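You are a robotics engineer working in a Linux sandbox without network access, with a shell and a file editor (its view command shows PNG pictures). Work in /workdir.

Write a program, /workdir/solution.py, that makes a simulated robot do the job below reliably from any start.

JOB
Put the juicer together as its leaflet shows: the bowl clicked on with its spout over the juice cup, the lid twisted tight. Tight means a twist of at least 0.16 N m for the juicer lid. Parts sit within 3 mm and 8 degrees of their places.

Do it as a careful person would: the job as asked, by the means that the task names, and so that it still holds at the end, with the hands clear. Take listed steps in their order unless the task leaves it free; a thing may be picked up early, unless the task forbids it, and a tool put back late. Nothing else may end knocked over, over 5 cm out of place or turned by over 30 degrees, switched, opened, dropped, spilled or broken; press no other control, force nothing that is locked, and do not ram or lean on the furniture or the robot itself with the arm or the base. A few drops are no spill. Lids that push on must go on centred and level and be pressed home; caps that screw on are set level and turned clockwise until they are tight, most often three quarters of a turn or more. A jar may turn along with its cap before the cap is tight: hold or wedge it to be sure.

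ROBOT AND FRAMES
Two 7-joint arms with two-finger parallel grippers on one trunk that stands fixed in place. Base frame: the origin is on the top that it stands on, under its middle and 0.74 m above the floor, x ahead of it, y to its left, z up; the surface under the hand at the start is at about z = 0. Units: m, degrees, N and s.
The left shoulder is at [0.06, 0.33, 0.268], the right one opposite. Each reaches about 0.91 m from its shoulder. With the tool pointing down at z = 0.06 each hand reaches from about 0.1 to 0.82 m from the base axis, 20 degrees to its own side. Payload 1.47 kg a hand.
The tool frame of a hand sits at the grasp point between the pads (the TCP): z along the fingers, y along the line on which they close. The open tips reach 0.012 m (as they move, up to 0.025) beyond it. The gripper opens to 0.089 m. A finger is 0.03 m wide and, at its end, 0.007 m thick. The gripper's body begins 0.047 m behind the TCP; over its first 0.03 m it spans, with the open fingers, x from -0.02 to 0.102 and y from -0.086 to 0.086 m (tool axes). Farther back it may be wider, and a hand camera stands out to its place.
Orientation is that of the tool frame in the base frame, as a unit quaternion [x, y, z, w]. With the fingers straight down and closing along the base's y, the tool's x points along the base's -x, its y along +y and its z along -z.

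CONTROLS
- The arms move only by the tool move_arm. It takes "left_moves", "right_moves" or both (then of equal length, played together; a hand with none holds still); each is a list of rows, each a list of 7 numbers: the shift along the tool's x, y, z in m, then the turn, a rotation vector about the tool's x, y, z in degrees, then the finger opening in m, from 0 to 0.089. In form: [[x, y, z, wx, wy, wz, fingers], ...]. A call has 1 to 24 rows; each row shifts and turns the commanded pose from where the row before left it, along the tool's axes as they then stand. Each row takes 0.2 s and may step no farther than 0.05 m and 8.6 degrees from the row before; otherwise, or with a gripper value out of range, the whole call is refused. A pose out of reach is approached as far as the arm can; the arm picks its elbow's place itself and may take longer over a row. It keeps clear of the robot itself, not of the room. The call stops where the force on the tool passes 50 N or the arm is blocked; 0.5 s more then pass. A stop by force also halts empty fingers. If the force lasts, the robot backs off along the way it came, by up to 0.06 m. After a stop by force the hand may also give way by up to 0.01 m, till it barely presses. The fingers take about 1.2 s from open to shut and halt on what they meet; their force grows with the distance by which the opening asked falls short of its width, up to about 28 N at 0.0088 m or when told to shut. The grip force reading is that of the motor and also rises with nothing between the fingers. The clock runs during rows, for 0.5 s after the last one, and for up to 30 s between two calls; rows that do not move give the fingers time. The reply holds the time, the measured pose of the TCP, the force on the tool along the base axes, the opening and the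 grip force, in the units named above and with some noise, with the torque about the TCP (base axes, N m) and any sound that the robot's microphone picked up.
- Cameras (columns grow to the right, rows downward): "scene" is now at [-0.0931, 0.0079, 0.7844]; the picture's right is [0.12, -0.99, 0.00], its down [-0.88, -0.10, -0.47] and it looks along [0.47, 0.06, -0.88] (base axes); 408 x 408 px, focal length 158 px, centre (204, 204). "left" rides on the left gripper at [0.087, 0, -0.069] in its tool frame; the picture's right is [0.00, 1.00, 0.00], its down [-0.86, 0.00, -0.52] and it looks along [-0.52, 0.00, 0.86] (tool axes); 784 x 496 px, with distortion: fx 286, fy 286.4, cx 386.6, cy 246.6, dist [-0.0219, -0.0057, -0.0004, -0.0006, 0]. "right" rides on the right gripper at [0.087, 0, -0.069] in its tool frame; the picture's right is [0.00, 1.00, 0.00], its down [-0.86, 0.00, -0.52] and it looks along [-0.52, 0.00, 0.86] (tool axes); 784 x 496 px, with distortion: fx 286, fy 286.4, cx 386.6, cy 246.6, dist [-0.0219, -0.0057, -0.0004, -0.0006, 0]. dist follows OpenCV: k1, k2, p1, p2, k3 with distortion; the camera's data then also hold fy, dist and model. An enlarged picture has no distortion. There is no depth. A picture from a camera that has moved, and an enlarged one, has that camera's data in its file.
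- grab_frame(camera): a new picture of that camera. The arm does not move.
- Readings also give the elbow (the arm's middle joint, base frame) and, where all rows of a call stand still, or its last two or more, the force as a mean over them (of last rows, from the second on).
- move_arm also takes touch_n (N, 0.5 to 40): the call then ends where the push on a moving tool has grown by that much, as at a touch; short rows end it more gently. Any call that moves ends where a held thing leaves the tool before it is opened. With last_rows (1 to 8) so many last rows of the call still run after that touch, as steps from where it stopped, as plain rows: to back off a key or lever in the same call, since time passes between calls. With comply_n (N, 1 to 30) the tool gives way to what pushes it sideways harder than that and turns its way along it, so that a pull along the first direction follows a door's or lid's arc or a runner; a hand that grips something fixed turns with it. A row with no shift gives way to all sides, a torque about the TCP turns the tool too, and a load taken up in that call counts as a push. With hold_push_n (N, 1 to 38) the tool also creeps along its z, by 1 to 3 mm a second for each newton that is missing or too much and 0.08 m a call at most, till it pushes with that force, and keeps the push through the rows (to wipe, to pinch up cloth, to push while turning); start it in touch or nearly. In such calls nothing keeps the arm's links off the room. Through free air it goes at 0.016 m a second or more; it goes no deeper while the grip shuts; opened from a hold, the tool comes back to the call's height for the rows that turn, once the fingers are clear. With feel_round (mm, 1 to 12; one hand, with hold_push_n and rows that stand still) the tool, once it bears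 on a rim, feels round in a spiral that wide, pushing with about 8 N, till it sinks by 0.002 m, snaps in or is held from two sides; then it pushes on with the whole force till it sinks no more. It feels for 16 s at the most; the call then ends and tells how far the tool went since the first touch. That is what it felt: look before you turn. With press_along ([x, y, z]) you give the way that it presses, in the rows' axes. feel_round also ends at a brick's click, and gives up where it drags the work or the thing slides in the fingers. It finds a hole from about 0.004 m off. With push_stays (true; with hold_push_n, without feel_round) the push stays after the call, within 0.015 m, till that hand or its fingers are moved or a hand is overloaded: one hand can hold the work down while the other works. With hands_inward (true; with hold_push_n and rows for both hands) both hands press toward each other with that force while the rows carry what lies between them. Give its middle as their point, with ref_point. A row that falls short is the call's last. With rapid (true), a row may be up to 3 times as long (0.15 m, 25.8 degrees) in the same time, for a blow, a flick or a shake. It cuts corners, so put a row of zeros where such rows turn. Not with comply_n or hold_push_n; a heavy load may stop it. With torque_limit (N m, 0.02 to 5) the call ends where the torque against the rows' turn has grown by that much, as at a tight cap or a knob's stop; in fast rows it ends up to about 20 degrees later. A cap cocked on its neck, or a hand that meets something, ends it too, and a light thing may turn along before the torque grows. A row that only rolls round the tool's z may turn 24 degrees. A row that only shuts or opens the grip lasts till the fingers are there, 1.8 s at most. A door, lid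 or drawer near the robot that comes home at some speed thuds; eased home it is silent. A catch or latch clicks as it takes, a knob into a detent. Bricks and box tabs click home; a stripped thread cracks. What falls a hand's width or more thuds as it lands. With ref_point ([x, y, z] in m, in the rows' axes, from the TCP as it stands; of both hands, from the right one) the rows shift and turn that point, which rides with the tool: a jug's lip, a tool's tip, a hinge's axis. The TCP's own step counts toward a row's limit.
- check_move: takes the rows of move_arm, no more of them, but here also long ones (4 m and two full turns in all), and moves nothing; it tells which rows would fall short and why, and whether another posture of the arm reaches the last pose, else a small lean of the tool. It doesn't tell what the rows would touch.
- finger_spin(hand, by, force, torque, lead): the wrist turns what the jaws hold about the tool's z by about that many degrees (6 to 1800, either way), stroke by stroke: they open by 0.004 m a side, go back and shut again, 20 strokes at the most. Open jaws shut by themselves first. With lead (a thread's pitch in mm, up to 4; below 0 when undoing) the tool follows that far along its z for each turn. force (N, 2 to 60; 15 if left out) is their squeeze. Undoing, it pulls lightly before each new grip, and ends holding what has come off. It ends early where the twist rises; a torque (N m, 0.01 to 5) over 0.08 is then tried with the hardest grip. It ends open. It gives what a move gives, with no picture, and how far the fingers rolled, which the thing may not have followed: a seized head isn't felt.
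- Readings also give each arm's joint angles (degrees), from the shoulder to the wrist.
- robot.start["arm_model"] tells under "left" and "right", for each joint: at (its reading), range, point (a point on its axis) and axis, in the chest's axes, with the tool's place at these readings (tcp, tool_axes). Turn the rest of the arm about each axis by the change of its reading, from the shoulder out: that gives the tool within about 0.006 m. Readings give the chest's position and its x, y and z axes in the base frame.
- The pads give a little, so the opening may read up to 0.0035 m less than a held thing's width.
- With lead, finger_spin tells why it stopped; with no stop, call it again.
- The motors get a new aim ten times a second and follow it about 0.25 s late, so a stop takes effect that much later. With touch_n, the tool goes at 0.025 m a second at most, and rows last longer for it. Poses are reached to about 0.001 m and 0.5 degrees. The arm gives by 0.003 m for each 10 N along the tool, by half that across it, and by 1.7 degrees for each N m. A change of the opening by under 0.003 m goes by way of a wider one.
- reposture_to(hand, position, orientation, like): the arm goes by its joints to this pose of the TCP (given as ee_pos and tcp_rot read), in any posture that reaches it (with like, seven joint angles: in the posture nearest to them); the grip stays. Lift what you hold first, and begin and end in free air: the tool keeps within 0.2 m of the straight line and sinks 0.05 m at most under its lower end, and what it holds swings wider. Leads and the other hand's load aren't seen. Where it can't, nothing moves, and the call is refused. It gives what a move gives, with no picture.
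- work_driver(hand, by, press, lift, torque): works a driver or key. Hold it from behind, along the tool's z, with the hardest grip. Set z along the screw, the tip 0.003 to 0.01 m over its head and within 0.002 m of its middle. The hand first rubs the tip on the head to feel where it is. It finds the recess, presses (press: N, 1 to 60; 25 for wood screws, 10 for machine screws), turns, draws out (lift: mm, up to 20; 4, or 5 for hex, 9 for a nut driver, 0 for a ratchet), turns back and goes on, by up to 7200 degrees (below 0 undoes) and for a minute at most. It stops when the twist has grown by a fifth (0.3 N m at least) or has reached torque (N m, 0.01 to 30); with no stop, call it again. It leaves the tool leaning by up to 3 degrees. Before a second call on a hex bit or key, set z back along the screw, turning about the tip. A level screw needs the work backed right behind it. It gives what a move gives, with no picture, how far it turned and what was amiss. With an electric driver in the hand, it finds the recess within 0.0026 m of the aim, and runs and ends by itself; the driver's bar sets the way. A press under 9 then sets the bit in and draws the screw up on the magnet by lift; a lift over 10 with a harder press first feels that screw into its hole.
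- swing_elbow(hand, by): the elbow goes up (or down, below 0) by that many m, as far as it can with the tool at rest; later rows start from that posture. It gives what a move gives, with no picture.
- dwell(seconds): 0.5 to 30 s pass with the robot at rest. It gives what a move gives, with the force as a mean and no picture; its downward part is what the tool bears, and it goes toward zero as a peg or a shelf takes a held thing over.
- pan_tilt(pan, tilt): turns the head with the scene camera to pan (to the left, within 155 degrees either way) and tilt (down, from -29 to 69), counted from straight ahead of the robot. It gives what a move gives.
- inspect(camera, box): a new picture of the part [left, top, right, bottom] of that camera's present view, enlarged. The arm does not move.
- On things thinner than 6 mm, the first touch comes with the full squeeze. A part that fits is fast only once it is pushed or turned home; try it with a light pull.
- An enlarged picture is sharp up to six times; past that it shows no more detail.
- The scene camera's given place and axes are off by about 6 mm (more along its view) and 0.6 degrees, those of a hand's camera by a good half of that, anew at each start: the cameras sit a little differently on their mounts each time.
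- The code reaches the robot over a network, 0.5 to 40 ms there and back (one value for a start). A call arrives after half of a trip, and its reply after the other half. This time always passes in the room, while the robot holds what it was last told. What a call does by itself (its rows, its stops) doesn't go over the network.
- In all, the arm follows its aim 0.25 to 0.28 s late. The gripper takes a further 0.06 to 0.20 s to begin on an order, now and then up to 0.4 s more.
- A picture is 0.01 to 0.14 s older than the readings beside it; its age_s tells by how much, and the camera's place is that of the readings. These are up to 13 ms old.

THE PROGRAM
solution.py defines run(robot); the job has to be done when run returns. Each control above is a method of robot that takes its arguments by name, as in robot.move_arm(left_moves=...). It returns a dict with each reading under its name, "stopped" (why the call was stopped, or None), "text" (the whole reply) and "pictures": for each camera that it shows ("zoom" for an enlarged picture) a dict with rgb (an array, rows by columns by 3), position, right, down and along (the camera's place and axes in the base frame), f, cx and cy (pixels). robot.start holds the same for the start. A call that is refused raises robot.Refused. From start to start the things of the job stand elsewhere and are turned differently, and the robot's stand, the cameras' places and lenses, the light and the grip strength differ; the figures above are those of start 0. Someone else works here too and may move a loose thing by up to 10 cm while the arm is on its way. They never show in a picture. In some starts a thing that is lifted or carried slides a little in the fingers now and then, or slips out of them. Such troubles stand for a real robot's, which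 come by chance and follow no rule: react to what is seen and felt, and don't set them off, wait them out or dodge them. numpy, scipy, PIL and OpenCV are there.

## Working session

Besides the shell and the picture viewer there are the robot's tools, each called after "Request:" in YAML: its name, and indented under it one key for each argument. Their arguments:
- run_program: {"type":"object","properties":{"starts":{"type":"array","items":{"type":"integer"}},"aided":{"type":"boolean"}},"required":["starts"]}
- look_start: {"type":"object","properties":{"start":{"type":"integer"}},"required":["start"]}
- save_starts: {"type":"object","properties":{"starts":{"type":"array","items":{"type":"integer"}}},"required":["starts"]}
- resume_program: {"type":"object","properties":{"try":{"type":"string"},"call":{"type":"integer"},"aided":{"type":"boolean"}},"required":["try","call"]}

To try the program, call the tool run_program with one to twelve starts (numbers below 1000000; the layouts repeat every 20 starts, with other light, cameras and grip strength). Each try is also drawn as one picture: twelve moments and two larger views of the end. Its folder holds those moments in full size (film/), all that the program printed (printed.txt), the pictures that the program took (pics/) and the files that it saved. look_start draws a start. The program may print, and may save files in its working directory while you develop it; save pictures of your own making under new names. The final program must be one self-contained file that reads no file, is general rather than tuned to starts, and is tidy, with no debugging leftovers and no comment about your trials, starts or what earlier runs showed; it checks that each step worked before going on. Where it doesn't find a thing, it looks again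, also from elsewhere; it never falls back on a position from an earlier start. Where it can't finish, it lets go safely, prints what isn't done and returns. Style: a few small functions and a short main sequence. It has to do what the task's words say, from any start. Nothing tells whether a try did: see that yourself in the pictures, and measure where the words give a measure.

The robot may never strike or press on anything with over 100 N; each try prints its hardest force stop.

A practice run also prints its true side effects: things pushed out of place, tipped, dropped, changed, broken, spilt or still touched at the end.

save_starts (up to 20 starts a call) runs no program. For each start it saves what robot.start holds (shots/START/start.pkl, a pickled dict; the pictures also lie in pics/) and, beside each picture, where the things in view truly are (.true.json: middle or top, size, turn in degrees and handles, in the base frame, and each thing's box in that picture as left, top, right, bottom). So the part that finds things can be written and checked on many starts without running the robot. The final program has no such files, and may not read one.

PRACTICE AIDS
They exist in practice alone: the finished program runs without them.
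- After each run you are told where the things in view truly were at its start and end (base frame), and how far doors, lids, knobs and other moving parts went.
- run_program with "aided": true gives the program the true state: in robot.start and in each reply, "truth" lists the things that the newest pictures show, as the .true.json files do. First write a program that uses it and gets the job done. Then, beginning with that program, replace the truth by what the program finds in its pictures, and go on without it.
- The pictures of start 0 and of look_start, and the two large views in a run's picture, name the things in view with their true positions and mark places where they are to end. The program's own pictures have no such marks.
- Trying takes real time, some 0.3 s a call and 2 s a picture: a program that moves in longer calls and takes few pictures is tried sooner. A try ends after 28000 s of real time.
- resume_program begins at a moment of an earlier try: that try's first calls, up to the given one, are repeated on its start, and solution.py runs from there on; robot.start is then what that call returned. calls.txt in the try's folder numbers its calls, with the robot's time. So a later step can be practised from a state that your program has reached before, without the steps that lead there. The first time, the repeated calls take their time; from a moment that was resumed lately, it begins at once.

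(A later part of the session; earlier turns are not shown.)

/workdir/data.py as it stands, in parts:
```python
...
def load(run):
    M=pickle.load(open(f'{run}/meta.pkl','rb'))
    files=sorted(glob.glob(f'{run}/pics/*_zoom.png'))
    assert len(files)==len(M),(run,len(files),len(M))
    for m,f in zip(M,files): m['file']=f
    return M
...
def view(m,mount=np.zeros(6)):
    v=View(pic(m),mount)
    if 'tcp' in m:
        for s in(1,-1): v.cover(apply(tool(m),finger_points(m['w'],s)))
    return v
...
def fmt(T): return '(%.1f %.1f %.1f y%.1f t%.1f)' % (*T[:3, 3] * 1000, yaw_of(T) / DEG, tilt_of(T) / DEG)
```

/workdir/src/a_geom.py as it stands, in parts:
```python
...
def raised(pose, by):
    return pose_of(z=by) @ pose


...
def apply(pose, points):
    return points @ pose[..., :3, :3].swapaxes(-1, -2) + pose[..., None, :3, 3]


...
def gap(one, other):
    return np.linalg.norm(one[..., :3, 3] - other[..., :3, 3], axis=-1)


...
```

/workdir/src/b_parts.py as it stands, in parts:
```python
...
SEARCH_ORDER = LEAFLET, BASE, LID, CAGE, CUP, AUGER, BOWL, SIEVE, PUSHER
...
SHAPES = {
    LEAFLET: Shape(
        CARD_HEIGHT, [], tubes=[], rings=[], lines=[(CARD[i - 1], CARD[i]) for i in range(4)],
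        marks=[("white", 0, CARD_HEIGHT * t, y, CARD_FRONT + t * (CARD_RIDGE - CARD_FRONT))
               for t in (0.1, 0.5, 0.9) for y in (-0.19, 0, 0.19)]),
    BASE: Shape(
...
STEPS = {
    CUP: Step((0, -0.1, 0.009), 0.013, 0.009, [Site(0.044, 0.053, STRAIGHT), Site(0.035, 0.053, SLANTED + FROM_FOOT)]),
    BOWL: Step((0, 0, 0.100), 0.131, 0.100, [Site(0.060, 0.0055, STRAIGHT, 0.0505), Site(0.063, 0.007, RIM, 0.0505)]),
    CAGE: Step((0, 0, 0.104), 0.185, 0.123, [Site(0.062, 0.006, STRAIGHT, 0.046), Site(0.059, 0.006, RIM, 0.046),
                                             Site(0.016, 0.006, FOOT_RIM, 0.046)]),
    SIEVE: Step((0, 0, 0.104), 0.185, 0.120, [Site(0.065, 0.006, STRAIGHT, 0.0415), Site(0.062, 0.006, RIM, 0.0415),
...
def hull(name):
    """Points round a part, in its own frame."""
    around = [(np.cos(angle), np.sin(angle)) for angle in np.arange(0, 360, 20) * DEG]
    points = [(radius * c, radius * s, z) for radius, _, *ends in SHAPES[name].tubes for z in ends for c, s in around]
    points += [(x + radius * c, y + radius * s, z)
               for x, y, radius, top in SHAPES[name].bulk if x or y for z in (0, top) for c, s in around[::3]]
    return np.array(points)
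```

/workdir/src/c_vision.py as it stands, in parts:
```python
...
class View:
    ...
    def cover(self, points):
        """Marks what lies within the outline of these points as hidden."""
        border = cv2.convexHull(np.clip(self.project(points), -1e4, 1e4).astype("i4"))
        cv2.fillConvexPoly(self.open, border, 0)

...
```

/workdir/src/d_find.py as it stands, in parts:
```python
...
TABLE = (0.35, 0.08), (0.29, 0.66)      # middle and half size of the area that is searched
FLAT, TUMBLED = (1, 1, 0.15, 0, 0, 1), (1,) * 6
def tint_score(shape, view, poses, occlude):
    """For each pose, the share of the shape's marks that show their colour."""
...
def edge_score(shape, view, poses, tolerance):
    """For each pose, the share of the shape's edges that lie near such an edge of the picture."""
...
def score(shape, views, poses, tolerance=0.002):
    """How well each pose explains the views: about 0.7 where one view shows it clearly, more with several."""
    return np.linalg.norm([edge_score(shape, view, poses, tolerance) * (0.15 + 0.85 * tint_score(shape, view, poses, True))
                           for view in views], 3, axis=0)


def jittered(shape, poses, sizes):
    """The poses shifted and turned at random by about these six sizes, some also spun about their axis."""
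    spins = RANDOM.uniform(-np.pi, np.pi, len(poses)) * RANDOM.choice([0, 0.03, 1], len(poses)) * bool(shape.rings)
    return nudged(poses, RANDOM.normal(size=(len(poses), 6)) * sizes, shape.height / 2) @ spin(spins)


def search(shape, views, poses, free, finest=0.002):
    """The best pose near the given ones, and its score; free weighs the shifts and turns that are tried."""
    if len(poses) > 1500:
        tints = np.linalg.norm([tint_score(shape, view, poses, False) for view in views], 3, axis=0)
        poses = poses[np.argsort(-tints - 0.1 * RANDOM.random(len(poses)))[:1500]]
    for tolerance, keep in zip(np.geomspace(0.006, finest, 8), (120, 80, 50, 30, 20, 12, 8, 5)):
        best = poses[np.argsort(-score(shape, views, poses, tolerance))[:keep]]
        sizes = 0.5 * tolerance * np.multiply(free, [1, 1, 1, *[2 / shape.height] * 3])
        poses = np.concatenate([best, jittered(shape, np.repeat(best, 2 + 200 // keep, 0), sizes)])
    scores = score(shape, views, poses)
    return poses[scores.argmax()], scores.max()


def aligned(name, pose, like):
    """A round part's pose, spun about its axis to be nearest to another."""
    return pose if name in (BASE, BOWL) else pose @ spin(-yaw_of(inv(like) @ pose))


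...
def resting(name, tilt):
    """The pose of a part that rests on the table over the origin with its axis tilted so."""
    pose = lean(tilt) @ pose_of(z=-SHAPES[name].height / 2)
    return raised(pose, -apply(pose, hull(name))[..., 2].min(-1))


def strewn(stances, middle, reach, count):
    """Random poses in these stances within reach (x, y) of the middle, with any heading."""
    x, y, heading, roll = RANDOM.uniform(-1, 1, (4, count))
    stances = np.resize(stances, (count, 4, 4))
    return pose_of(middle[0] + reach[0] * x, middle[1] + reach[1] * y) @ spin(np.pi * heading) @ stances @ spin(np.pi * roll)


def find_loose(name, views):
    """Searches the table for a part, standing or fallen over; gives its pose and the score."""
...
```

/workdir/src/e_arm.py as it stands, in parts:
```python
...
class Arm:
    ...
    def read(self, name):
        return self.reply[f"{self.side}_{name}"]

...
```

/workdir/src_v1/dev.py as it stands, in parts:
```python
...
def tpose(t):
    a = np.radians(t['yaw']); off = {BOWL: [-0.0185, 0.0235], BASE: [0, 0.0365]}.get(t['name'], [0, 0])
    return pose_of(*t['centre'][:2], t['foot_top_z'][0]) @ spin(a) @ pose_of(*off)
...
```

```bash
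        on_card = apply(inv(self.card), points)
        card = np.maximum(CARD_FRONT + (CARD_RIDGE - CARD_FRONT) * self.stairs - on_card[..., :1],
                          abs(on_card[..., 1:2]) - CARD_SIDE - 0.005)
        return np.concatenate([things, card, np.minimum(y - self.sides[0], self.sides[1] - y),
                               CARD_BACK - on_card[..., :1]], -1)

    def clearance(self, poses, points):
        """For each pose, the least distance of its points from anything; the table counts less strictly."""
        points = apply(poses, points)
        return np.minimum(np.maximum(self.beside(points), points[..., 2:] - self.tops).min((-1, -2)),
                          5 * (points[..., 2].min(-1) - 0.006))

    def lowest(self, way, points, floor, margins):
        """For each pose at height 0, how far up it has to go to pass over all that comes within the margin."""
        points = apply(way, points)
        below = np.where(self.beside(points) < margins[:, None, None], self.tops + 0.026, floor).max(-1)
        return (np.maximum(below, floor) - points[..., 2]).max(-1)


# ---------------------------------------------------------------- the arms

CAMERA = pose_of(0.087, 0, -0.069) @ lean(-31.15 * DEG) @ spin(90 * DEG)
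WRIST_RANGE = 130 * DEG
CRUISE_HEIGHT = 0.42


def rows_along(way, opening):
    return [[*map(float, (*step[:3, 3], *turn_of(step) / DEG, opening))] for step in inv(way[:-1]) @ way[1:]]


def evenly(way, step):
    """Poses along a way that lie at most one step and 7 degrees apart."""
    turns = Rotation.from_matrix(way[:, :3, :3])
    sizes = np.maximum(gap(way[:-1], way[1:]) / step, (turns[:-1].inv() * turns[1:]).magnitude() / (7 * DEG))
    along = np.r_[0, np.cumsum(sizes + 1e-6)]
    marks = np.linspace(0, along[-1], int(along[-1]) + 2)
    return pose_of(*(np.interp(marks, along, way[:, i, 3]) for i in range(3)), Slerp(along, turns)(marks).as_rotvec())


class Arm:
    """One arm with its gripper and camera."""

    def __init__(self, robot, side):
        self.robot, self.side, self.shoulder = robot, side, SHOULDERS[side]
        self.reply = robot.start
        self.opening = min(0.089, self.read("grip_width"))
        self.mount = np.zeros(6)
        self.sounds = []
        self.load = self.site = self.grip = None    # the part in the hand, where it is held, the tool in its frame

    def read(self, name):
        return self.reply[f"{self.side}_{name}"]

    @property
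    def pose(self):
        return pose_of(*self.read("ee_pos"), Rotation.from_quat(self.read("tcp_rot")).as_rotvec())

    @property
    def load_pose(self):
        return self.pose @ inv(self.grip)

    def holds(self):
        return 0.4 * self.site.width < self.read("grip_width") < self.site.width + 0.008

    def wrist(self, poses):
        """The wrist's turn from the middle of its range, where the camera points away from the shoulder."""
        out = poses[..., :2, 3] - self.shoulder[:2]
        return wrap(yaw_of(poses @ DOWN) - np.arctan2(out[..., 1], out[..., 0]) - np.pi)

    def reaches(self, poses):
        root = poses[..., :3, 3] - 0.247 * poses[..., :3, 2] - self.shoulder
        out = np.hypot(root[..., 0], root[..., 1]) - 0.076
        stretch = np.hypot(out, root[..., 2])
        return ((out > 0.06) & (stretch > 0.125) & (stretch < 0.62) & (abs(self.wrist(poses)) < WRIST_RANGE)
                & (poses[..., 2, 2] < -np.cos(70 * DEG)))

    def confirms(self, *goals):
        """Asks the robot whether the arm gets to these poses, one after the other."""
        way = [self.pose]
        for goal in goals:
            between = self.sweep(way[-1], goal, (0, 0))[7::8]
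            between[:, 2, 3] = np.linspace(way[-1][2, 3], goal[2, 3], len(between) + 1)[1:]
            way += list(between)
        return "short" not in self.robot.check_move(**{f"{self.side}_moves": rows_along(np.array(way), 0.04)})["text"]

    def move(self, *way, step=0.04, **options):
        """Moves through the poses; tells why it stopped, or None."""
        while len(way):
            way = evenly(np.array([self.pose, *way]), step)
            self.reply = self.robot.move_arm(**{f"{self.side}_moves": rows_along(way[:25], self.opening)}, **options)
            self.sounds.append(str(self.reply.get("heard")))
            if self.load and not self.holds():
                name, self.load = self.load, None
                raise Mishap(f"the {name} has left the fingers")
            if self.reply["stopped"]:
                return self.reply["stopped"]
            way = way[25:]
        return None

    def settle(self, goal):
        for _ in range(2):
            if gap(self.pose, goal) > 0.0006 or np.linalg.norm(turn_of(inv(goal) @ self.pose)) > 0.7 * DEG:
                self.move(goal)

    def fingers(self, opening):
        self.opening = opening
        self.move(self.pose)

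    def let_go(self):
        """Opens the fingers a little, without flinging the part, and draws them back."""
        self.load = None
        self.fingers(self.site.width + 0.006)
        self.fingers(self.site.width + 0.016)
        self.move(backed(self.pose, 0.06), step=0.02)

    def lift_elbow(self):
        """Swings the elbow back up where it has drifted off to the side."""
        out, elbow = self.pose[:2, 3] - self.shoulder[:2], self.read("elbow") - self.shoulder
        if abs(out[0] * elbow[1] - out[1] * elbow[0]) > 0.08 * np.linalg.norm(out) and self.pose[2, 2] < -0.9:
            with suppress(self.robot.Refused):
                self.reply = self.robot.swing_elbow(hand=self.side, by=0.3)

    def sweep(self, start, goal, bends):
        """Poses at height 0 from start to goal, bent sideways, round the shoulder and within the wrist's range."""
        ends = np.array([start, goal])
        out = ends[:, :2, 3] - self.shoulder[:2]
        wrists = self.wrist(ends)
        leans = [turn_of(end) for end in inv(spin(yaw_of(ends @ DOWN)) @ DOWN) @ ends]
        ahead, t = out[1] - out[0], np.linspace(0, 1, 40)[:, None]
        at = out[0] + t * ahead + (bends[0] * np.sin(np.pi * t) + bends[1] * np.sin(2 * np.pi * t)) * ahead[::-1] * [-1, 1]
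        at *= np.maximum(1, min(0.22, *np.linalg.norm(out, axis=1)) / np.linalg.norm(at, axis=1, keepdims=True))
        yaws = np.arctan2(at[:, 1], at[:, 0]) + np.pi + np.linspace(*wrists, len(t))
        return pose_of(*(at + self.shoulder[:2]).T) @ spin(yaws) @ DOWN @ pose_of(turn=np.linspace(*leans, len(t)))

    def route(self, goal, room, bends):
        """A way to the goal that is no higher than it has to be with a load, and well up without one."""
        way, points = self.sweep(self.pose, goal, bends), hand_points(self.opening)
        if self.load:
            points = np.vstack([points, apply(inv(self.grip), hull(self.load))])
        gone = np.r_[0, np.cumsum(gap(way[:-1], way[1:]))]
        margins = np.minimum(0.02, 0.004 + 0.3 * np.minimum(gone, gone[-1] - gone))
        heights = maximum_filter1d(room.lowest(way, points, 0.028 if self.load else UNSEEN_HEIGHT, margins), 3)
        if not self.load:
            heights = np.maximum(heights, np.linspace(self.pose[2, 3], goal[2, 3], len(way)))
        heights = np.minimum(heights, CRUISE_HEIGHT)
        heights[:2], heights[-3:] = np.maximum(heights[:2], self.pose[2, 3]), np.maximum(heights[-3:], goal[2, 3])
        way[:, 2, 3] = heights
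        drop = apply(way, points)[..., 2].min(-1)
        return way, (drop[1:] * np.diff(gone)).sum() + 0.03 * abs(np.diff(heights)).sum() + 0.01 * (~self.reaches(way)).sum()

    def travel(self, goal, room):
        """Goes to the goal past all things."""
        bends = grid(span(0.4, 0.1), span(0.1, 0.1)) if self.load else [(0, 0)]
        way, _ = min((self.route(goal, room, bend) for bend in bends), key=lambda route: route[1])
        step = 0.025 if self.load else 0.04
        stop = (gap(self.pose, way[0]) > 0.005 and self.move(way[0], step=step)) or self.move(*way[1:], step=step)
        if not stop:
            self.lift_elbow()
            stop = gap(self.pose, goal) > 0.004 and self.move(goal, step=step)
        if stop or gap(self.pose, goal) > 0.012:
            raise Mishap(f"the {self.side} hand did not get through")

    def look(self, points, margin=0.0):
        """An enlarged picture of these points, in which the fingers count as hiding what lies behind them."""
        points = (points[:, None] + grid(*[[-margin, margin]] * 2, [0])).reshape(-1, 3)
        seen = apply(inv(self.pose @ CAMERA), points)
        pixels = np.array([386.6, 246.6]) + 286 * seen[:, :2] / np.maximum(seen[:, 2:], 0.02)
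        size = np.array([784, 496])
        low, high = np.clip(pixels.min(0), 0, size), np.clip(pixels.max(0), 0, size)
        extent = size * np.clip(((high - low) / size).max(), 1 / 6, 1)
        corner = np.clip((low + high - extent) / 2, 0, size - extent)
        return self.picture([int(value) for value in (*corner, *corner + extent)])

    def picture(self, box):
        view = View(self.robot.inspect(camera=self.side, box=box)["pictures"]["zoom"], self.mount)
        for side in (1, -1):
            view.cover(apply(self.pose, finger_points(self.read("grip_width"), side)))
        return view


E
cat > src/f_job.py <<'E'
# ---------------------------------------------------------------- where everything is

LOOKOUTS = [(0.43, 0.38, 8), (0.30, 0.2, 8), (0.33, 0.5, -10)]      # x, distance from the middle, lean in degrees
SURE_SCORE, LEAST_SCORE, LEAST_SHARE = 0.5, 0.4, 0.5
ON_TABLE = (0.004, 0.004, 0.002, 0.03, 0.03, 0.2)
IN_FINGERS = (0.004, 0.004, 0.004, 0.08, 0.08, 0.1)
ON_JUICER = (0.003, 0.003, 0.001, 0.003, 0.003, 0.02)


class Scene:
    """Keeps track of the things with the cameras."""

    def __init__(self, robot):
        self.robot = robot
        self.arms = [Arm(robot, side) for side in SHOULDERS]
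        self.things, self.mounted, self.flat_spots = {}, [], []
        self.sides = (0.0, 0.0)

    def room(self, *without):
        return Room({name: pose for name, pose in self.things.items() if name not in without}, self.sides)

    def seat(self, name):
        return self.things[BASE] @ pose_of(*STEPS[name].seat)

    @property
    def guide(self):
        """The uppermost part that shows where the juicer's axis is."""
        return next((name for name in (LID, BOWL) if name in self.mounted), BASE)

    def place(self, name, pose):
        """Notes where a thing is; the juicer goes with its guide."""
        if name == self.guide:
            heading = yaw_of(self.things[BASE] if name == LID else pose)
            self.things[BASE] = pose_of(*(pose @ pose_of(z=SHAPES[name].height))[:2, 3]) @ spin(heading)
            self.things.update({part: self.seat(part) for part in self.mounted})
        else:
            self.things[name] = pose
        for _, y, radius, _ in posts(name, pose):
            self.sides = min(self.sides[0], y - radius - 0.04), max(self.sides[1], y + radius + 0.04)

    def park(self, arm, lookout=LOOKOUTS[0]):
        x, aside, angle = lookout
        goal = pose_of(x, 0.08 + aside * np.sign(arm.shoulder[1]), CRUISE_HEIGHT) @ spin(np.pi) @ DOWN @ lean(angle * DEG)
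        if gap(arm.pose, goal) > 0.02:
            arm.travel(goal, self.room())

    def make_way(self, arm):
        self.park(next(other for other in self.arms if other is not arm))

    def overview(self, lookout):
        """Pictures of the table from the head and from both hands."""
        for arm in self.arms:
            self.park(arm)
        half = min(203, int(0.7 * self.robot.start["pictures"]["scene"]["f"]))
        views = [View(self.robot.inspect(camera="scene", box=[204 - half] * 2 + [204 + half] * 2)["pictures"]["zoom"])]
        for arm in self.arms:
            with suppress(Mishap):
                self.park(arm, lookout)
            views.append(arm.picture([110, 0, 674, 357]))
            self.park(arm)
        return views

    def recognise(self, name, views, anywhere):
        """Looks for a thing where it was, or anywhere; notes its pose and tells whether it was seen."""
        shape, known = SHAPES[name], self.things.get(name)
        if not anywhere:
            if known is None:
                return False
            pose, value = search(shape, views, jittered(shape, np.tile(known, (100, 1, 1)), 0.004 * np.array(FLAT)), FLAT)
        elif name == LEAFLET:
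            pose, value = find_leaflet(views)
        elif name == self.guide:
            stance = pose_of(z=STEPS[name].seat[2] if name in STEPS else 0)
            pose, value = search(shape, views, strewn(stance, *TABLE, 40000), FLAT)
        else:
            pose, value = find_loose(name, views)
        if value < (LEAST_SCORE if anywhere else SURE_SCORE):
            return False
        if anywhere or gap(pose, known) > 0.008:
            self.place(name, pose)
        for part in [BASE, *self.mounted] if name == self.guide else [name] * (name != LEAFLET):
            for view in views:
                view.cover(apply(self.things[part], hull(part)))
        return True

    def survey(self, needed):
        """Finds the things anew, looking from other places too while a needed one is missing."""
        wanted = [name for name in SEARCH_ORDER if name not in self.mounted and name != BASE]
        wanted.insert(1, self.guide)
        missing = set(needed)
        for lookout in LOOKOUTS:
            views = self.overview(lookout)
            moved = [name for name in wanted if not self.recognise(name, views, False)]
            unseen = [name for name in moved if not self.recognise(name, views, True)]
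            missing &= set(unseen)
            if not missing:
                return
        raise Trouble(f"the {' and the '.join(missing)} cannot be found")

    def sight(self, arm, name):
        """Measures a loose thing from close by; gives the view and the pose."""
        shape, known = SHAPES[name], self.things[name]
        view = arm.look(apply(known, hull(name)), 0.02)
        seeds = jittered(shape, np.tile(known, (1200, 1, 1)), [0.009, 0.009, 0.002, 0.04, 0.04, 0.15])
        pose, share = measure(name, shape, view, known, seeds, ON_TABLE)
        if name in (CUP, CAGE):
            other, other_share = fit(shape, [view], pose @ pose_of(z=shape.height) @ DOWN, ON_TABLE)
            if other_share > share + 0.05:
                pose, share = other, other_share
        if share < LEAST_SHARE:
            raise Mishap(f"the {name} is not where it was")
        return view, pose

    def calibrate(self, arm):
        """Looks at the base from four sides, to learn where it is and how the hand's camera sits."""
        self.make_way(arm)
        out = self.things[BASE][:2, 3] - arm.shoulder[:2]
        sightings = []
        for wrist, height, aside in ((-100, 0.29, 0.04), (-35, 0.21, -0.03), (35, 0.29, -0.04), (100, 0.21, 0.03)):
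            goals = (pose_of(*(arm.shoulder[:2] + np.outer(np.linspace(1, 0.7, 16), out)).T, height)
                     @ spin(np.arctan2(out[1], out[0]) + np.pi + wrist * DEG) @ DOWN @ pose_of(y=aside))
            arm.travel(goals[arm.reaches(goals).argmax()], self.room())
            sightings.append(self.sight(arm, BASE))
        mount, pose, share = calibrate(*zip(*sightings))
        if share < 0.45:
            raise Mishap("the views of the base do not agree")
        arm.mount = mount
        self.place(BASE, pose)

    def get_bearings(self):
        for arm in self.arms:
            arm.move(raised(arm.pose, 0.4 - arm.pose[2, 3]))
        self.robot.pan_tilt(pan=8, tilt=55)
        self.survey(SHAPES)
        self.flat_spots = [self.things[name][:2, 3] for name in STEPS]
        for arm in self.arms:
            for _ in range(4):
                with suppress(Mishap):
                    self.calibrate(arm)
                    break
                self.survey([BASE])
            else:
                raise Trouble("the base cannot be measured")

    def see_load(self, arm, *others):
        """Measures how the part sits in the fingers; gives the view, which also shows the other points."""
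        name, expected = arm.load, arm.load_pose
        view = arm.look(np.vstack([apply(expected, hull(name)), *others]), 0.012)
        x, z, swing, roll = RANDOM.normal(size=(4, 1500)) * RANDOM.choice([0.3, 1, 3], 1500)
        pads = arm.pose @ pose_of(z=tip_reach(arm.site.width) - 0.008)
        seeds = pads @ pose_of(0.005 * x, 0, 0.005 * z) @ lean(0.25 * swing) @ inv(pads) @ expected @ spin(0.08 * roll)
        pose, share = measure(name, SHAPES[name], view, expected, seeds, IN_FINGERS)
        if share < 0.4:
            raise Mishap(f"the {name} cannot be made out in the fingers")
        arm.grip = inv(pose) @ arm.pose
        return view

    def see_juicer(self, view, reach):
        """Measures the juicer's axis in a view; tells whether it showed."""
        shape, known = SHAPES[self.guide], self.things[self.guide]
        seeds = nudged(known, RANDOM.normal(size=(300, 6)) * [reach, reach, 0, 0, 0, 0], 0)
        shifted = seeds[edge_score(shape, view, seeds, 0.001).argmax()]
        pose, share = max((fit(shape, [view], pose, ON_JUICER) for pose in (known, shifted)), key=lambda found: found[1])
        if share > 0.3:
            self.place(self.guide, pose)
        return share > 0.3

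    def see_on_juicer(self, arm, name):
        """Looks for a part in or on the juicer; gives its pose, or None."""
        shape, seat = crown(name), self.seat(name)
        view = arm.look(apply(seat, hull(name)), 0.025)
        seeds = jittered(shape, raised(seat, RANDOM.exponential(0.006, 1200)), [0.003, 0.003, 0, 0.12, 0.12, 0.05])
        pose, share = measure(name, shape, view, seat, seeds, (0.002, 0.002, 0.004, 0.1, 0.1, 0.1))
        return pose if share > LEAST_SHARE else None


# ---------------------------------------------------------------- choosing grips and places

HOVER = 0.03    # how far over the juicer's opening a part is brought


def grips(site):
    """Tool poses, in the part's frame, that put the pads on this site."""
    for angle in {sign * degrees * DEG for degrees in site.leans for sign in (1, -1)}:
        corner, inset = (0.015 * np.sin(2 * angle), 0) if site.wall else (0, 0.01 * abs(np.sin(angle)))
        for side in {site.wall, -site.wall}:
            yield pose_of(0, side, site.z) @ DOWN @ lean(angle) @ pose_of(corner, 0, inset - tip_reach(site.width))


def merit(arm, tools, opening, room, headroom):
    """How good tool poses are: within reach, clear of things, upright, and with the wrist far from its stop."""
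    merits = np.full(len(tools), -1.0)
    usable = arm.reaches(tools) & arm.reaches(raised(tools, headroom)) & arm.reaches(backed(tools, 0.06))
    if usable.any():
        tools = tools[usable]
        merits[usable] = (np.minimum(room.clearance(tools, hand_points(opening)), 0.03)
                          - 0.004 * (arm.wrist(tools) / WRIST_RANGE) ** 2 - 0.02 * gap(tools, pose_of(*arm.shoulder))
                          - 0.012 * np.arccos(np.minimum(1, -tools[:, 2, 2])))
    return merits


def best_seat(scene, arm, name, site, grip):
    """The merit of putting a part in with this grip, and its pose at the lowest point."""
    step = STEPS[name]
    poses = raised(scene.seat(name), step.rest - step.seat[2]) @ (TURNS[:1] if name == BOWL else TURNS)
    room = scene.room(name, *([] if name == BOWL else scene.mounted))
    merits = merit(arm, poses @ grip, site.opening, room, step.entry + HOVER - step.rest)
    if name == LID:
        merits += 0.01 * arm.wrist(poses @ grip)
    usable = site is step.sites[0] and grip[2, 2] < -np.cos(22 * DEG)
    return merits.max() if usable else -1.0, poses[merits.argmax()]


def free_spots(scene, name):
    """Level places for a part: on the bare table before the leaflet, or where a part has stood."""
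    bare = apply(scene.things[LEAFLET], grid(np.arange(-0.36, -0.14, 0.035), span(0.14, 0.035), [0]))[:, :2]
    spots = np.vstack([bare[bare[:, 0] > 0.17], scene.flat_spots])
    space = scene.room(name).beside(np.c_[spots, 0 * spots[:, 0]]).min(1) - np.hypot(*hull(name).T[:2]).max()
    return spots[space > min(0.025, space.max() - 0.005)]


def best_spot(scene, arm, name, site, grip, tilt):
    """The merit of setting a part down with this grip and this tilt of its axis, and its pose there."""
    rolls = resting(name, tilt) @ TURNS
    stance = rolls[(rolls @ grip)[:, 2, 2].argmin()] if tilt else rolls[0]
    poses = (pose_of(*free_spots(scene, name).T)[:, None] @ TURNS[::2] @ stance).reshape(-1, 4, 4)
    merits = merit(arm, poses @ grip, site.opening, scene.room(name), 0.05) - 0.03 * gap(poses, scene.seat(name))
    return merits.max(), poses[merits.argmax()]


def table_tilts(name):
    """The tilts at which a part may be let go on the table: upright, so that it rights itself, or lying."""
    shape = SHAPES[name]
    return 0.0, 0.35 * np.arctan2(min(ring[0] for ring in shape.rings if ring[0] > 0.015), shape.height / 2), shape.lying


def options(scene, name, failed):
    """For each arm and way to hold a part as it lies, the best grip: (merit, arm, site, grip)."""
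    room = scene.room(name)
    for arm in scene.arms:
        for site in STEPS[name].sites:
            for grip in grips(site):
                tools = scene.things[name] @ TURNS @ grip
                merits = merit(arm, tools, site.opening, room, 0.05)
                for tool in failed:
                    merits -= 0.02 * (abs(tools - tool).max((1, 2)) < 0.3)
                if name == BOWL:
                    pinch = (TURNS @ grip)[:, :2, 3]
                    merits[pinch[:, 0] > 0.6 * np.linalg.norm(pinch, axis=1)] = -1.0
                every = name == BOWL and site is STEPS[name].sites[0]
                for index in range(len(TURNS)) if every else [merits.argmax()]:
                    if merits[index] > -0.035:
                        yield merits[index], arm, site, TURNS[index] @ grip


def plan(scene, name, failed):
    """The arm, site and grip that bring a part furthest: into the juicer, else upright, else onto its side."""
    picks = list(options(scene, name, failed))
    for tilt in (None, *table_tilts(name)):
        plans = []
        for pick, *choice in picks:
            put, pose = best_seat(scene, choice[0], name, *choice[1:]) if tilt is None else best_spot(scene, choice[0], name, *choice[1:], tilt)
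            if put > -0.035:
                plans.append((min(pick, put) + 0.2 * (pick + put), choice, pose))
        for _, (arm, site, grip), pose in sorted(plans, key=lambda one: -one[0])[:12]:
            if arm.confirms(scene.things[name] @ grip, raised(pose, 0.03) @ grip):
                return arm, site, grip
    raise Trouble(f"no hand can take the {name} where it lies")


# ---------------------------------------------------------------- handling the parts

def pick(scene, arm, name, site, grip):
    """Takes hold of a part and lifts it off."""
    scene.make_way(arm)
    arm.opening, arm.site = site.opening, site
    known = scene.things[name]
    arm.travel(backed(known @ grip, 0.07), scene.room())
    _, pose = scene.sight(arm, name)
    scene.place(name, pose)
    if abs(pose - known)[:3].max() > 0.35:
        raise Mishap(f"the {name} lies otherwise than it seemed")
    goal = pose @ grip
    arm.move(backed(goal, 0.07))
    arm.move(backed(goal, 0.035))
    if arm.move(goal, step=0.008, touch_n=5):
        raise Mishap(f"the fingers met something at the {name}")
    arm.settle(goal)
    arm.fingers(0.0)
    if not arm.holds():
        raise Mishap(f"the fingers missed the {name}")
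    arm.load, arm.grip = name, inv(pose) @ arm.pose
    arm.move(raised(arm.pose, 0.02), step=0.02)


def put_down(scene, arm):
    """Sets the held part on the table, upright if the grip allows it."""
    name = arm.load
    for tilt in table_tilts(name):
        value, pose = best_spot(scene, arm, name, arm.site, arm.grip, tilt)
        if value > -0.04:
            break
    else:
        raise Trouble(f"there is no place to set the {name} down")
    arm.travel(raised(pose, 0.03) @ arm.grip, scene.room(name))
    with suppress(Mishap):
        scene.see_load(arm)
    arm.move(raised(pose, 0.02) @ arm.grip)
    arm.move(raised(pose, -0.008) @ arm.grip, step=0.003, touch_n=3)
    scene.place(name, arm.load_pose)
    arm.let_go()


def lower(scene, arm):
    """Carries the held part over its seat and lowers it; tells whether it got all the way down."""
    name, step = arm.load, STEPS[arm.load]
    turn = pose_of(turn=turn_of(inv(scene.seat(name)) @ best_seat(scene, arm, name, arm.site, arm.grip)[1]))

    def aim(height):
        return raised(scene.seat(name), height - step.seat[2]) @ turn @ arm.grip

    arm.travel(aim(step.entry + HOVER), scene.room(name))
    for height, reach in ((step.entry + 0.006, 0.006), (step.rest + 0.007, 0.001)):
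        view = scene.see_load(arm, apply(raised(scene.seat(name), step.entry - step.seat[2]), hull(name) * [1.2, 1.2, 0]))
        if best_seat(scene, arm, name, arm.site, arm.grip)[0] < -0.04:
            raise Mishap(f"the {name} has swung in the fingers")
        if name not in (BOWL, CAGE):
            view.cover(apply(arm.load_pose, hull(name)))
        scene.see_juicer(view, reach)
        arm.settle(aim(max(arm.load_pose[2, 3], step.entry + 0.004)))
        if arm.move(aim(height), step=0.006, touch_n=3):
            return False
    arm.move(aim(step.rest - 0.012), step=0.002, touch_n=9 if name == BOWL else 3)
    return arm.load_pose[2, 3] < step.rest + 0.004


def tighten(arm):
    """Turns the lid clockwise, with a fresh grip where the wrist runs out, until it is tight."""
    for _ in range(4):
        twist = 0.0
        while arm.wrist(arm.pose) > -WRIST_RANGE:
            arm.move(arm.load_pose @ spin(-(12 if twist < 0.09 else 4) * DEG) @ arm.grip, hold_push_n=5)
            twist = arm.read("wrist_torque")[2]
            if twist > 0.3:
                return
        arm.load = None
        arm.fingers(arm.site.opening)
        arm.move(*arm.load_pose @ TURNS[1:19] @ arm.grip)
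        arm.fingers(0.0)
        arm.load = LID
    raise Trouble("the lid does not get tight")


def install(scene, arm):
    """Puts the held part into the juicer and lets it go."""
    name = arm.load
    for _ in range(4):
        if lower(scene, arm):
            break
    else:
        raise Mishap(f"the {name} does not go in")
    if name == LID:
        tighten(arm)
    arm.let_go()


def is_seated(scene, name, pose):
    if pose is None:
        return False
    error = inv(scene.seat(name)) @ pose
    return gap(pose, scene.seat(name)) < 0.004 and tilt_of(error) < 5 * DEG and (name != BOWL or abs(yaw_of(error)) < 5 * DEG)


def mount(scene, name):
    """Brings one part into its place, wherever it stands or falls on the way."""
    failed = []
    for _ in range(10):
        arm, site, grip = plan(scene, name, failed)
        failed.append(scene.things[name] @ grip)
        try:
            pick(scene, arm, name, site, grip)
            failed.pop()
            if best_seat(scene, arm, name, site, arm.grip)[0] < -0.04:
                put_down(scene, arm)
            else:
                install(scene, arm)
                pose = scene.see_on_juicer(arm, name)
                if is_seated(scene, name, pose) or name == SIEVE:
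                    scene.mounted.append(name)
                    scene.things[name] = scene.seat(name)
                    return
                raise Trouble(f"the {name} is not seated")
        except Mishap as mishap:
            print(f"{mishap}; trying again")
            if arm.load:
                with suppress(Mishap):
                    put_down(scene, arm)
            else:
                arm.let_go()
        scene.survey([name])
    raise Trouble(f"the {name} could not be put in")


E
cat > src/z_main.py <<'E'
def withdraw(scene):
    """Sets down whatever is still held and takes both hands clear."""
    for arm in scene.arms:
        with suppress(Mishap, Trouble):
            if arm.load:
                put_down(scene, arm)
            scene.park(arm)


def run(robot):
    scene = Scene(robot)
    try:
        scene.get_bearings()
        for name in STEPS:
            mount(scene, name)
            print(f"the {name} is in place")
    except (Trouble, Mishap, robot.Refused) as trouble:
        print(f"Not done: {', '.join(name for name in STEPS if name not in scene.mounted)}, as {trouble}")
    withdraw(scene)
E
python3 - <<'E'
s=open('src/b_parts.py').read()
s=s.replace('''CARD_FRONT, CARD_RIDGE''','''SEARCH_ORDER = LEAFLET, BASE, LID, CAGE, CUP, AUGER, BOWL, SIEVE, PUSHER

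CARD_FRONT, CARD_RIDGE''',1)
open('src/b_parts.py','w').write(s)
E
echo 'cat src/a_geom.py src/b_parts.py src/c_vision.py src/d_find.py src/e_arm.py src/f_job.py src/z_main.py > core.py' > lib.sh; bash lib.sh
cat > t8.py <<'E'
from t3 import *
import time,sys
class R: start={'left_grip_width':.08,'right_grip_width':.08}
for run in sys.argv[1:]:
    M=load(run); V=[view(m) for m in M[:3]]; TR=M[2]['truth']; txt=run[-7:]; t=time.time(); S=Scene(R())
    for n in SEARCH_ORDER:
        ok=S.recognise(n,V,True); T=pose_of(*TR[n]['centre'][:2]) if n==LEAFLET else tpose(TR[n]); p=S.things.get(n,np.eye(4))
        txt+=' %s %.0f%s%s%s|'%(n.split()[-1][:4],gap(p,T)*1000,' y%.0f'%(wrap(yaw_of(p)-yaw_of(T))/DEG) if n in(LEAFLET,BASE,BOWL) else '',' t%.0f'%(tilt_of(p)/DEG) if tilt_of(p)>.01 else '',' !!!' if gap(p,T)>.02 else '')
    print(txt,'%.0fs'%(time.time()-t))
E
python3 t8.py runs/015* runs/012*
```

```text
141 177s l lower>travel (372.5 627.2 306.2 y-138 t0.4) F [1.1, -0.8, 1.8] Tz 0.02 w0.2 STOP  1 (left hand): the held thing left th
98 139s r lower>travel (309.4 -173.3 244.2 y159 t0.3) F [-0.7, -0.3, -0.3] Tz -0.02 w0.2 STOP  11 (right hand): the held thing lef
188 225s l lower>travel (378.2 332.6 112.9 y132 t0.3) F [-0.3, 0.6, -0.5] Tz 0.01 w0.1 STOP  12 (left hand): the held thing left t
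228 260s l lower>travel (376.6 198.4 106.7 y128 t0.1) F [0.5, 0.0, -0.2] Tz -0.02 w0.1 STOP  17 (left hand): the held thing left t
144 173s r lower>travel (358.5 -181.2 113.0 y-155 t0.3) F [0.1, 0.4, 0.6] Tz -0.03 w0.0 STOP  8 (right hand): the held thing left 
189 222s r lower>travel (340.1 12.5 163.4 y-106 t0.6) F [0.1, 0.0, 1.7] Tz 0.01 w0.0 STOP  19 (right hand): the held thing left th
_start2 leaf 11 y0| base 3 y-0| lid 5| cage 6| cup 5| auge 7| bowl 11 y-2| siev 7| push 9| 6s
_start3 leaf 9 y0| base 6 y-0| lid 5| cage 2| cup 4| auge 3| bowl 12 y-1| siev 3| push 7| 6s
_start4 leaf 24 y-1 !!!| base 5 y-0| lid 5| cage 5| cup 4| auge 4| bowl 6 y6| siev 13| push 4| 6s
_start5 leaf 13 y0| base 4 y-1| lid 5| cage 6| cup 4| auge 6| bowl 6 y-2| siev 5| push 5| 5s
_start6 leaf 7 y2| base 4 y1| lid 5| cage 5| cup 6| auge 5| bowl 2 y-2| siev 2| push 5| 5s
_start7 leaf 8 y1| base 3 y-1| lid 14| cage 5| cup 6| auge 3| bowl 509 y-24 t84 !!!| siev 3| push 18| 8s
_start8 leaf 6 y0| base 6 y-3| lid 7| cage 8| cup 6| auge 4| bowl 4 y2| siev 7| push 7| 5s
_start9 leaf 7 y-0| base 6 y2| lid 6| cage 5| cup 4| auge 2| bowl 6 y-0| siev 3| push 11| 5s
_start1 leaf 5 y-0| base 7 y-3| lid 7| cage 7| cup 9| auge 10| bowl 85 y103 t180 !!!| siev 6| push 9| 10s
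```

```bash
cd /workdir && python3 - <<'E'
s=open('src/d_find.py').read()
a=s.index('def search'); b=s.index('def aligned')
s=s[:a]+'''def leading(poses, values, count, cell):
    """The poses of highest value, no two of them in the same cell."""
    poses = poses[np.argsort(-values)]
    _, firsts = np.unique(np.round(poses[:, :3, 3] / cell) @ [1e8, 1e4, 1], return_index=True)
    return poses[np.sort(firsts)[:count]]


def search(shape, views, poses, free, finest=0.002):
    """The best pose near the given ones, and its score; free weighs the shifts and turns that are tried."""
    if len(poses) > 5000:
        poses = leading(poses, np.linalg.norm([tint_score(shape, view, poses, False) for view in views], 3, axis=0), 3000, 0.008)
    for tolerance, keep in zip(np.geomspace(0.006, finest, 8), (150, 90, 50, 30, 20, 12, 8, 5)):
        best = leading(poses, score(shape, views, poses, tolerance), keep, 0.5 * tolerance)
        sizes = 0.5 * tolerance * np.multiply(free, [1, 1, 1, *[2 / shape.height] * 3])
        poses = np.concatenate([best, jittered(shape, np.repeat(best, 3 + 200 // keep, 0), sizes)])
    scores = score(shape, views, poses)
    return poses[scores.argmax()], scores.max()


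'''+s[b:]
open('src/d_find.py','w').write(s)
E
bash lib.sh
cat > t10.py <<'E'
from t3 import *
import time,sys
def tp(T): return ' '.join('%.2f/%.2f'%(edge_score(SHAPES[n],v,T[None],.002)[0],tint_score(SHAPES[n],v,T[None],True)[0]) for v in V)
for run in sys.argv[2:]:
  for n in [k for k in STEPS if sys.argv[1] in k]:
    M=load(run); V=[view(m) for m in M[:3]]; TR=M[2]['truth']
    for o in SEARCH_ORDER[1:SEARCH_ORDER.index(n)]:
        for v in V: v.cover(apply(tpose(TR[o]),hull(o)))
    T=tpose(TR[n]); p,s=search(SHAPES[n],V,np.tile(T,(50,1,1)),FLAT); txt='%s %s true %.2f [%s] |'%(run[-7:],n[-5:],s,tp(p))
    p,s=search(SHAPES[n],V,strewn(raised(resting(n,0),.002),*TABLE,30000),FLAT); txt+=' up %.2f %.0f |'%(s,gap(p,T)*1000)
    for v in V: v.cover(apply(T,hull(n)*[1.15,1.15,1]))
    p,s=find_loose(n,V); print(txt,'false %.2f'%s,fmt(p),tp(p))
E
python3 t10.py bowl runs/015_start{3,7,8} runs/012*; python3 t10.py e runs/015_start{7,8}
```

```text
_start3  bowl true 0.63 [0.19/0.73 0.00/0.00 0.74/0.82] | up 0.64 12 | false 0.51 (606.5 220.2 92.6 y160.4 t90.0) 0.12/0.22 0.59/0.83 0.00/0.00
_start7  bowl true 0.62 [0.27/0.82 0.00/0.00 0.75/0.78] | up 0.62 4 | false 0.52 (559.2 160.9 86.5 y168.2 t82.3) 0.17/0.27 0.61/0.83 0.00/0.00
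_start8  bowl true 0.63 [0.33/0.56 0.00/0.00 0.72/0.83] | up 0.62 4 | false 0.54 (473.3 676.2 91.9 y46.2 t82.2) 0.00/0.00 0.67/0.77 0.00/0.00
_start1  bowl true 0.53 [0.18/0.80 0.00/0.00 0.70/0.71] | up 0.60 19 | false 0.61 (449.9 -226.3 70.3 y-66.7 t47.8) 0.74/0.80 0.00/0.00 0.05/0.02
_start7 e cup true 0.64 [0.10/0.76 0.76/0.82 0.00/0.00] | up 0.65 5 | false 0.57 (458.7 -104.5 63.8 y-133.4 t141.2) 0.84/0.62 0.00/0.00 0.16/0.23
_start7  cage true 0.68 [0.18/0.39 0.79/0.83 0.00/0.00] | up 0.69 5 | false 0.38 (587.4 681.3 57.6 y-163.6 t99.0) 0.09/0.03 0.60/0.57 0.00/0.00
_start7 sieve true 0.66 [0.34/0.59 0.00/0.00 0.78/0.80] | up 0.67 4 | false 0.59 (579.3 691.2 41.7 y-7.0 t91.1) 0.02/0.32 0.73/0.78 0.00/0.00
_start7 auger true 0.67 [0.16/0.59 0.00/0.00 0.88/0.72] | up 0.68 3 | false 0.42 (254.1 708.1 0.6 y-29.8 t13.8) 0.00/0.00 0.53/0.74 0.00/0.00
_start7 r lid true 0.51 [0.21/0.83 0.71/0.67 0.00/0.00] | up 0.62 14 | false 0.41 (497.7 126.2 47.8 y-134.2 t77.3) 0.09/0.13 0.54/0.71 0.35/0.00
_start7 usher true 0.62 [0.73/0.83 0.05/0.45 0.00/0.00] | up 0.63 16 | false 0.46 (515.1 165.4 22.8 y85.6 t85.0) 0.07/0.00 0.58/0.76 0.00/0.00
_start8 e cup true 0.64 [0.19/0.69 0.75/0.82 0.00/0.00] | up 0.65 7 | false 0.63 (303.5 86.2 29.7 y9.2 t90.0) 0.11/0.00 0.84/0.71 0.29/0.33
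_start8  cage true 0.68 [0.29/0.62 0.85/0.76 0.00/0.00] | up 0.66 8 | false 0.24 (293.8 -105.2 21.2 y162.2 t32.2) 0.26/0.06 0.00/0.00 0.55/0.34
_start8 sieve true 0.66 [0.76/0.84 0.00/0.00 0.37/0.62] | up 0.66 7 | false 0.49 (490.5 494.1 31.4 y-105.8 t79.0) 0.00/0.00 0.66/0.69 0.00/0.00
_start8 auger true 0.62 [0.18/0.66 0.00/0.00 0.81/0.72] | up 0.63 4 | false 0.41 (315.0 727.6 72.6 y-160.5 t164.5) 0.00/0.00 0.54/0.71 0.00/0.00
_start8 r lid true 0.72 [0.36/0.84 0.80/0.86 0.00/0.00] | up 0.72 8 | false 0.39 (481.4 -67.9 58.8 y-150.1 t86.4) 0.24/0.52 0.00/0.00 0.47/0.77
_start8 usher true 0.68 [0.00/0.00 0.79/0.83 0.00/0.00] | up 0.69 8 | false 0.51 (345.5 -154.6 84.0 y-19.8 t159.9) 0.02/0.03 0.00/0.00 0.67/0.71
```

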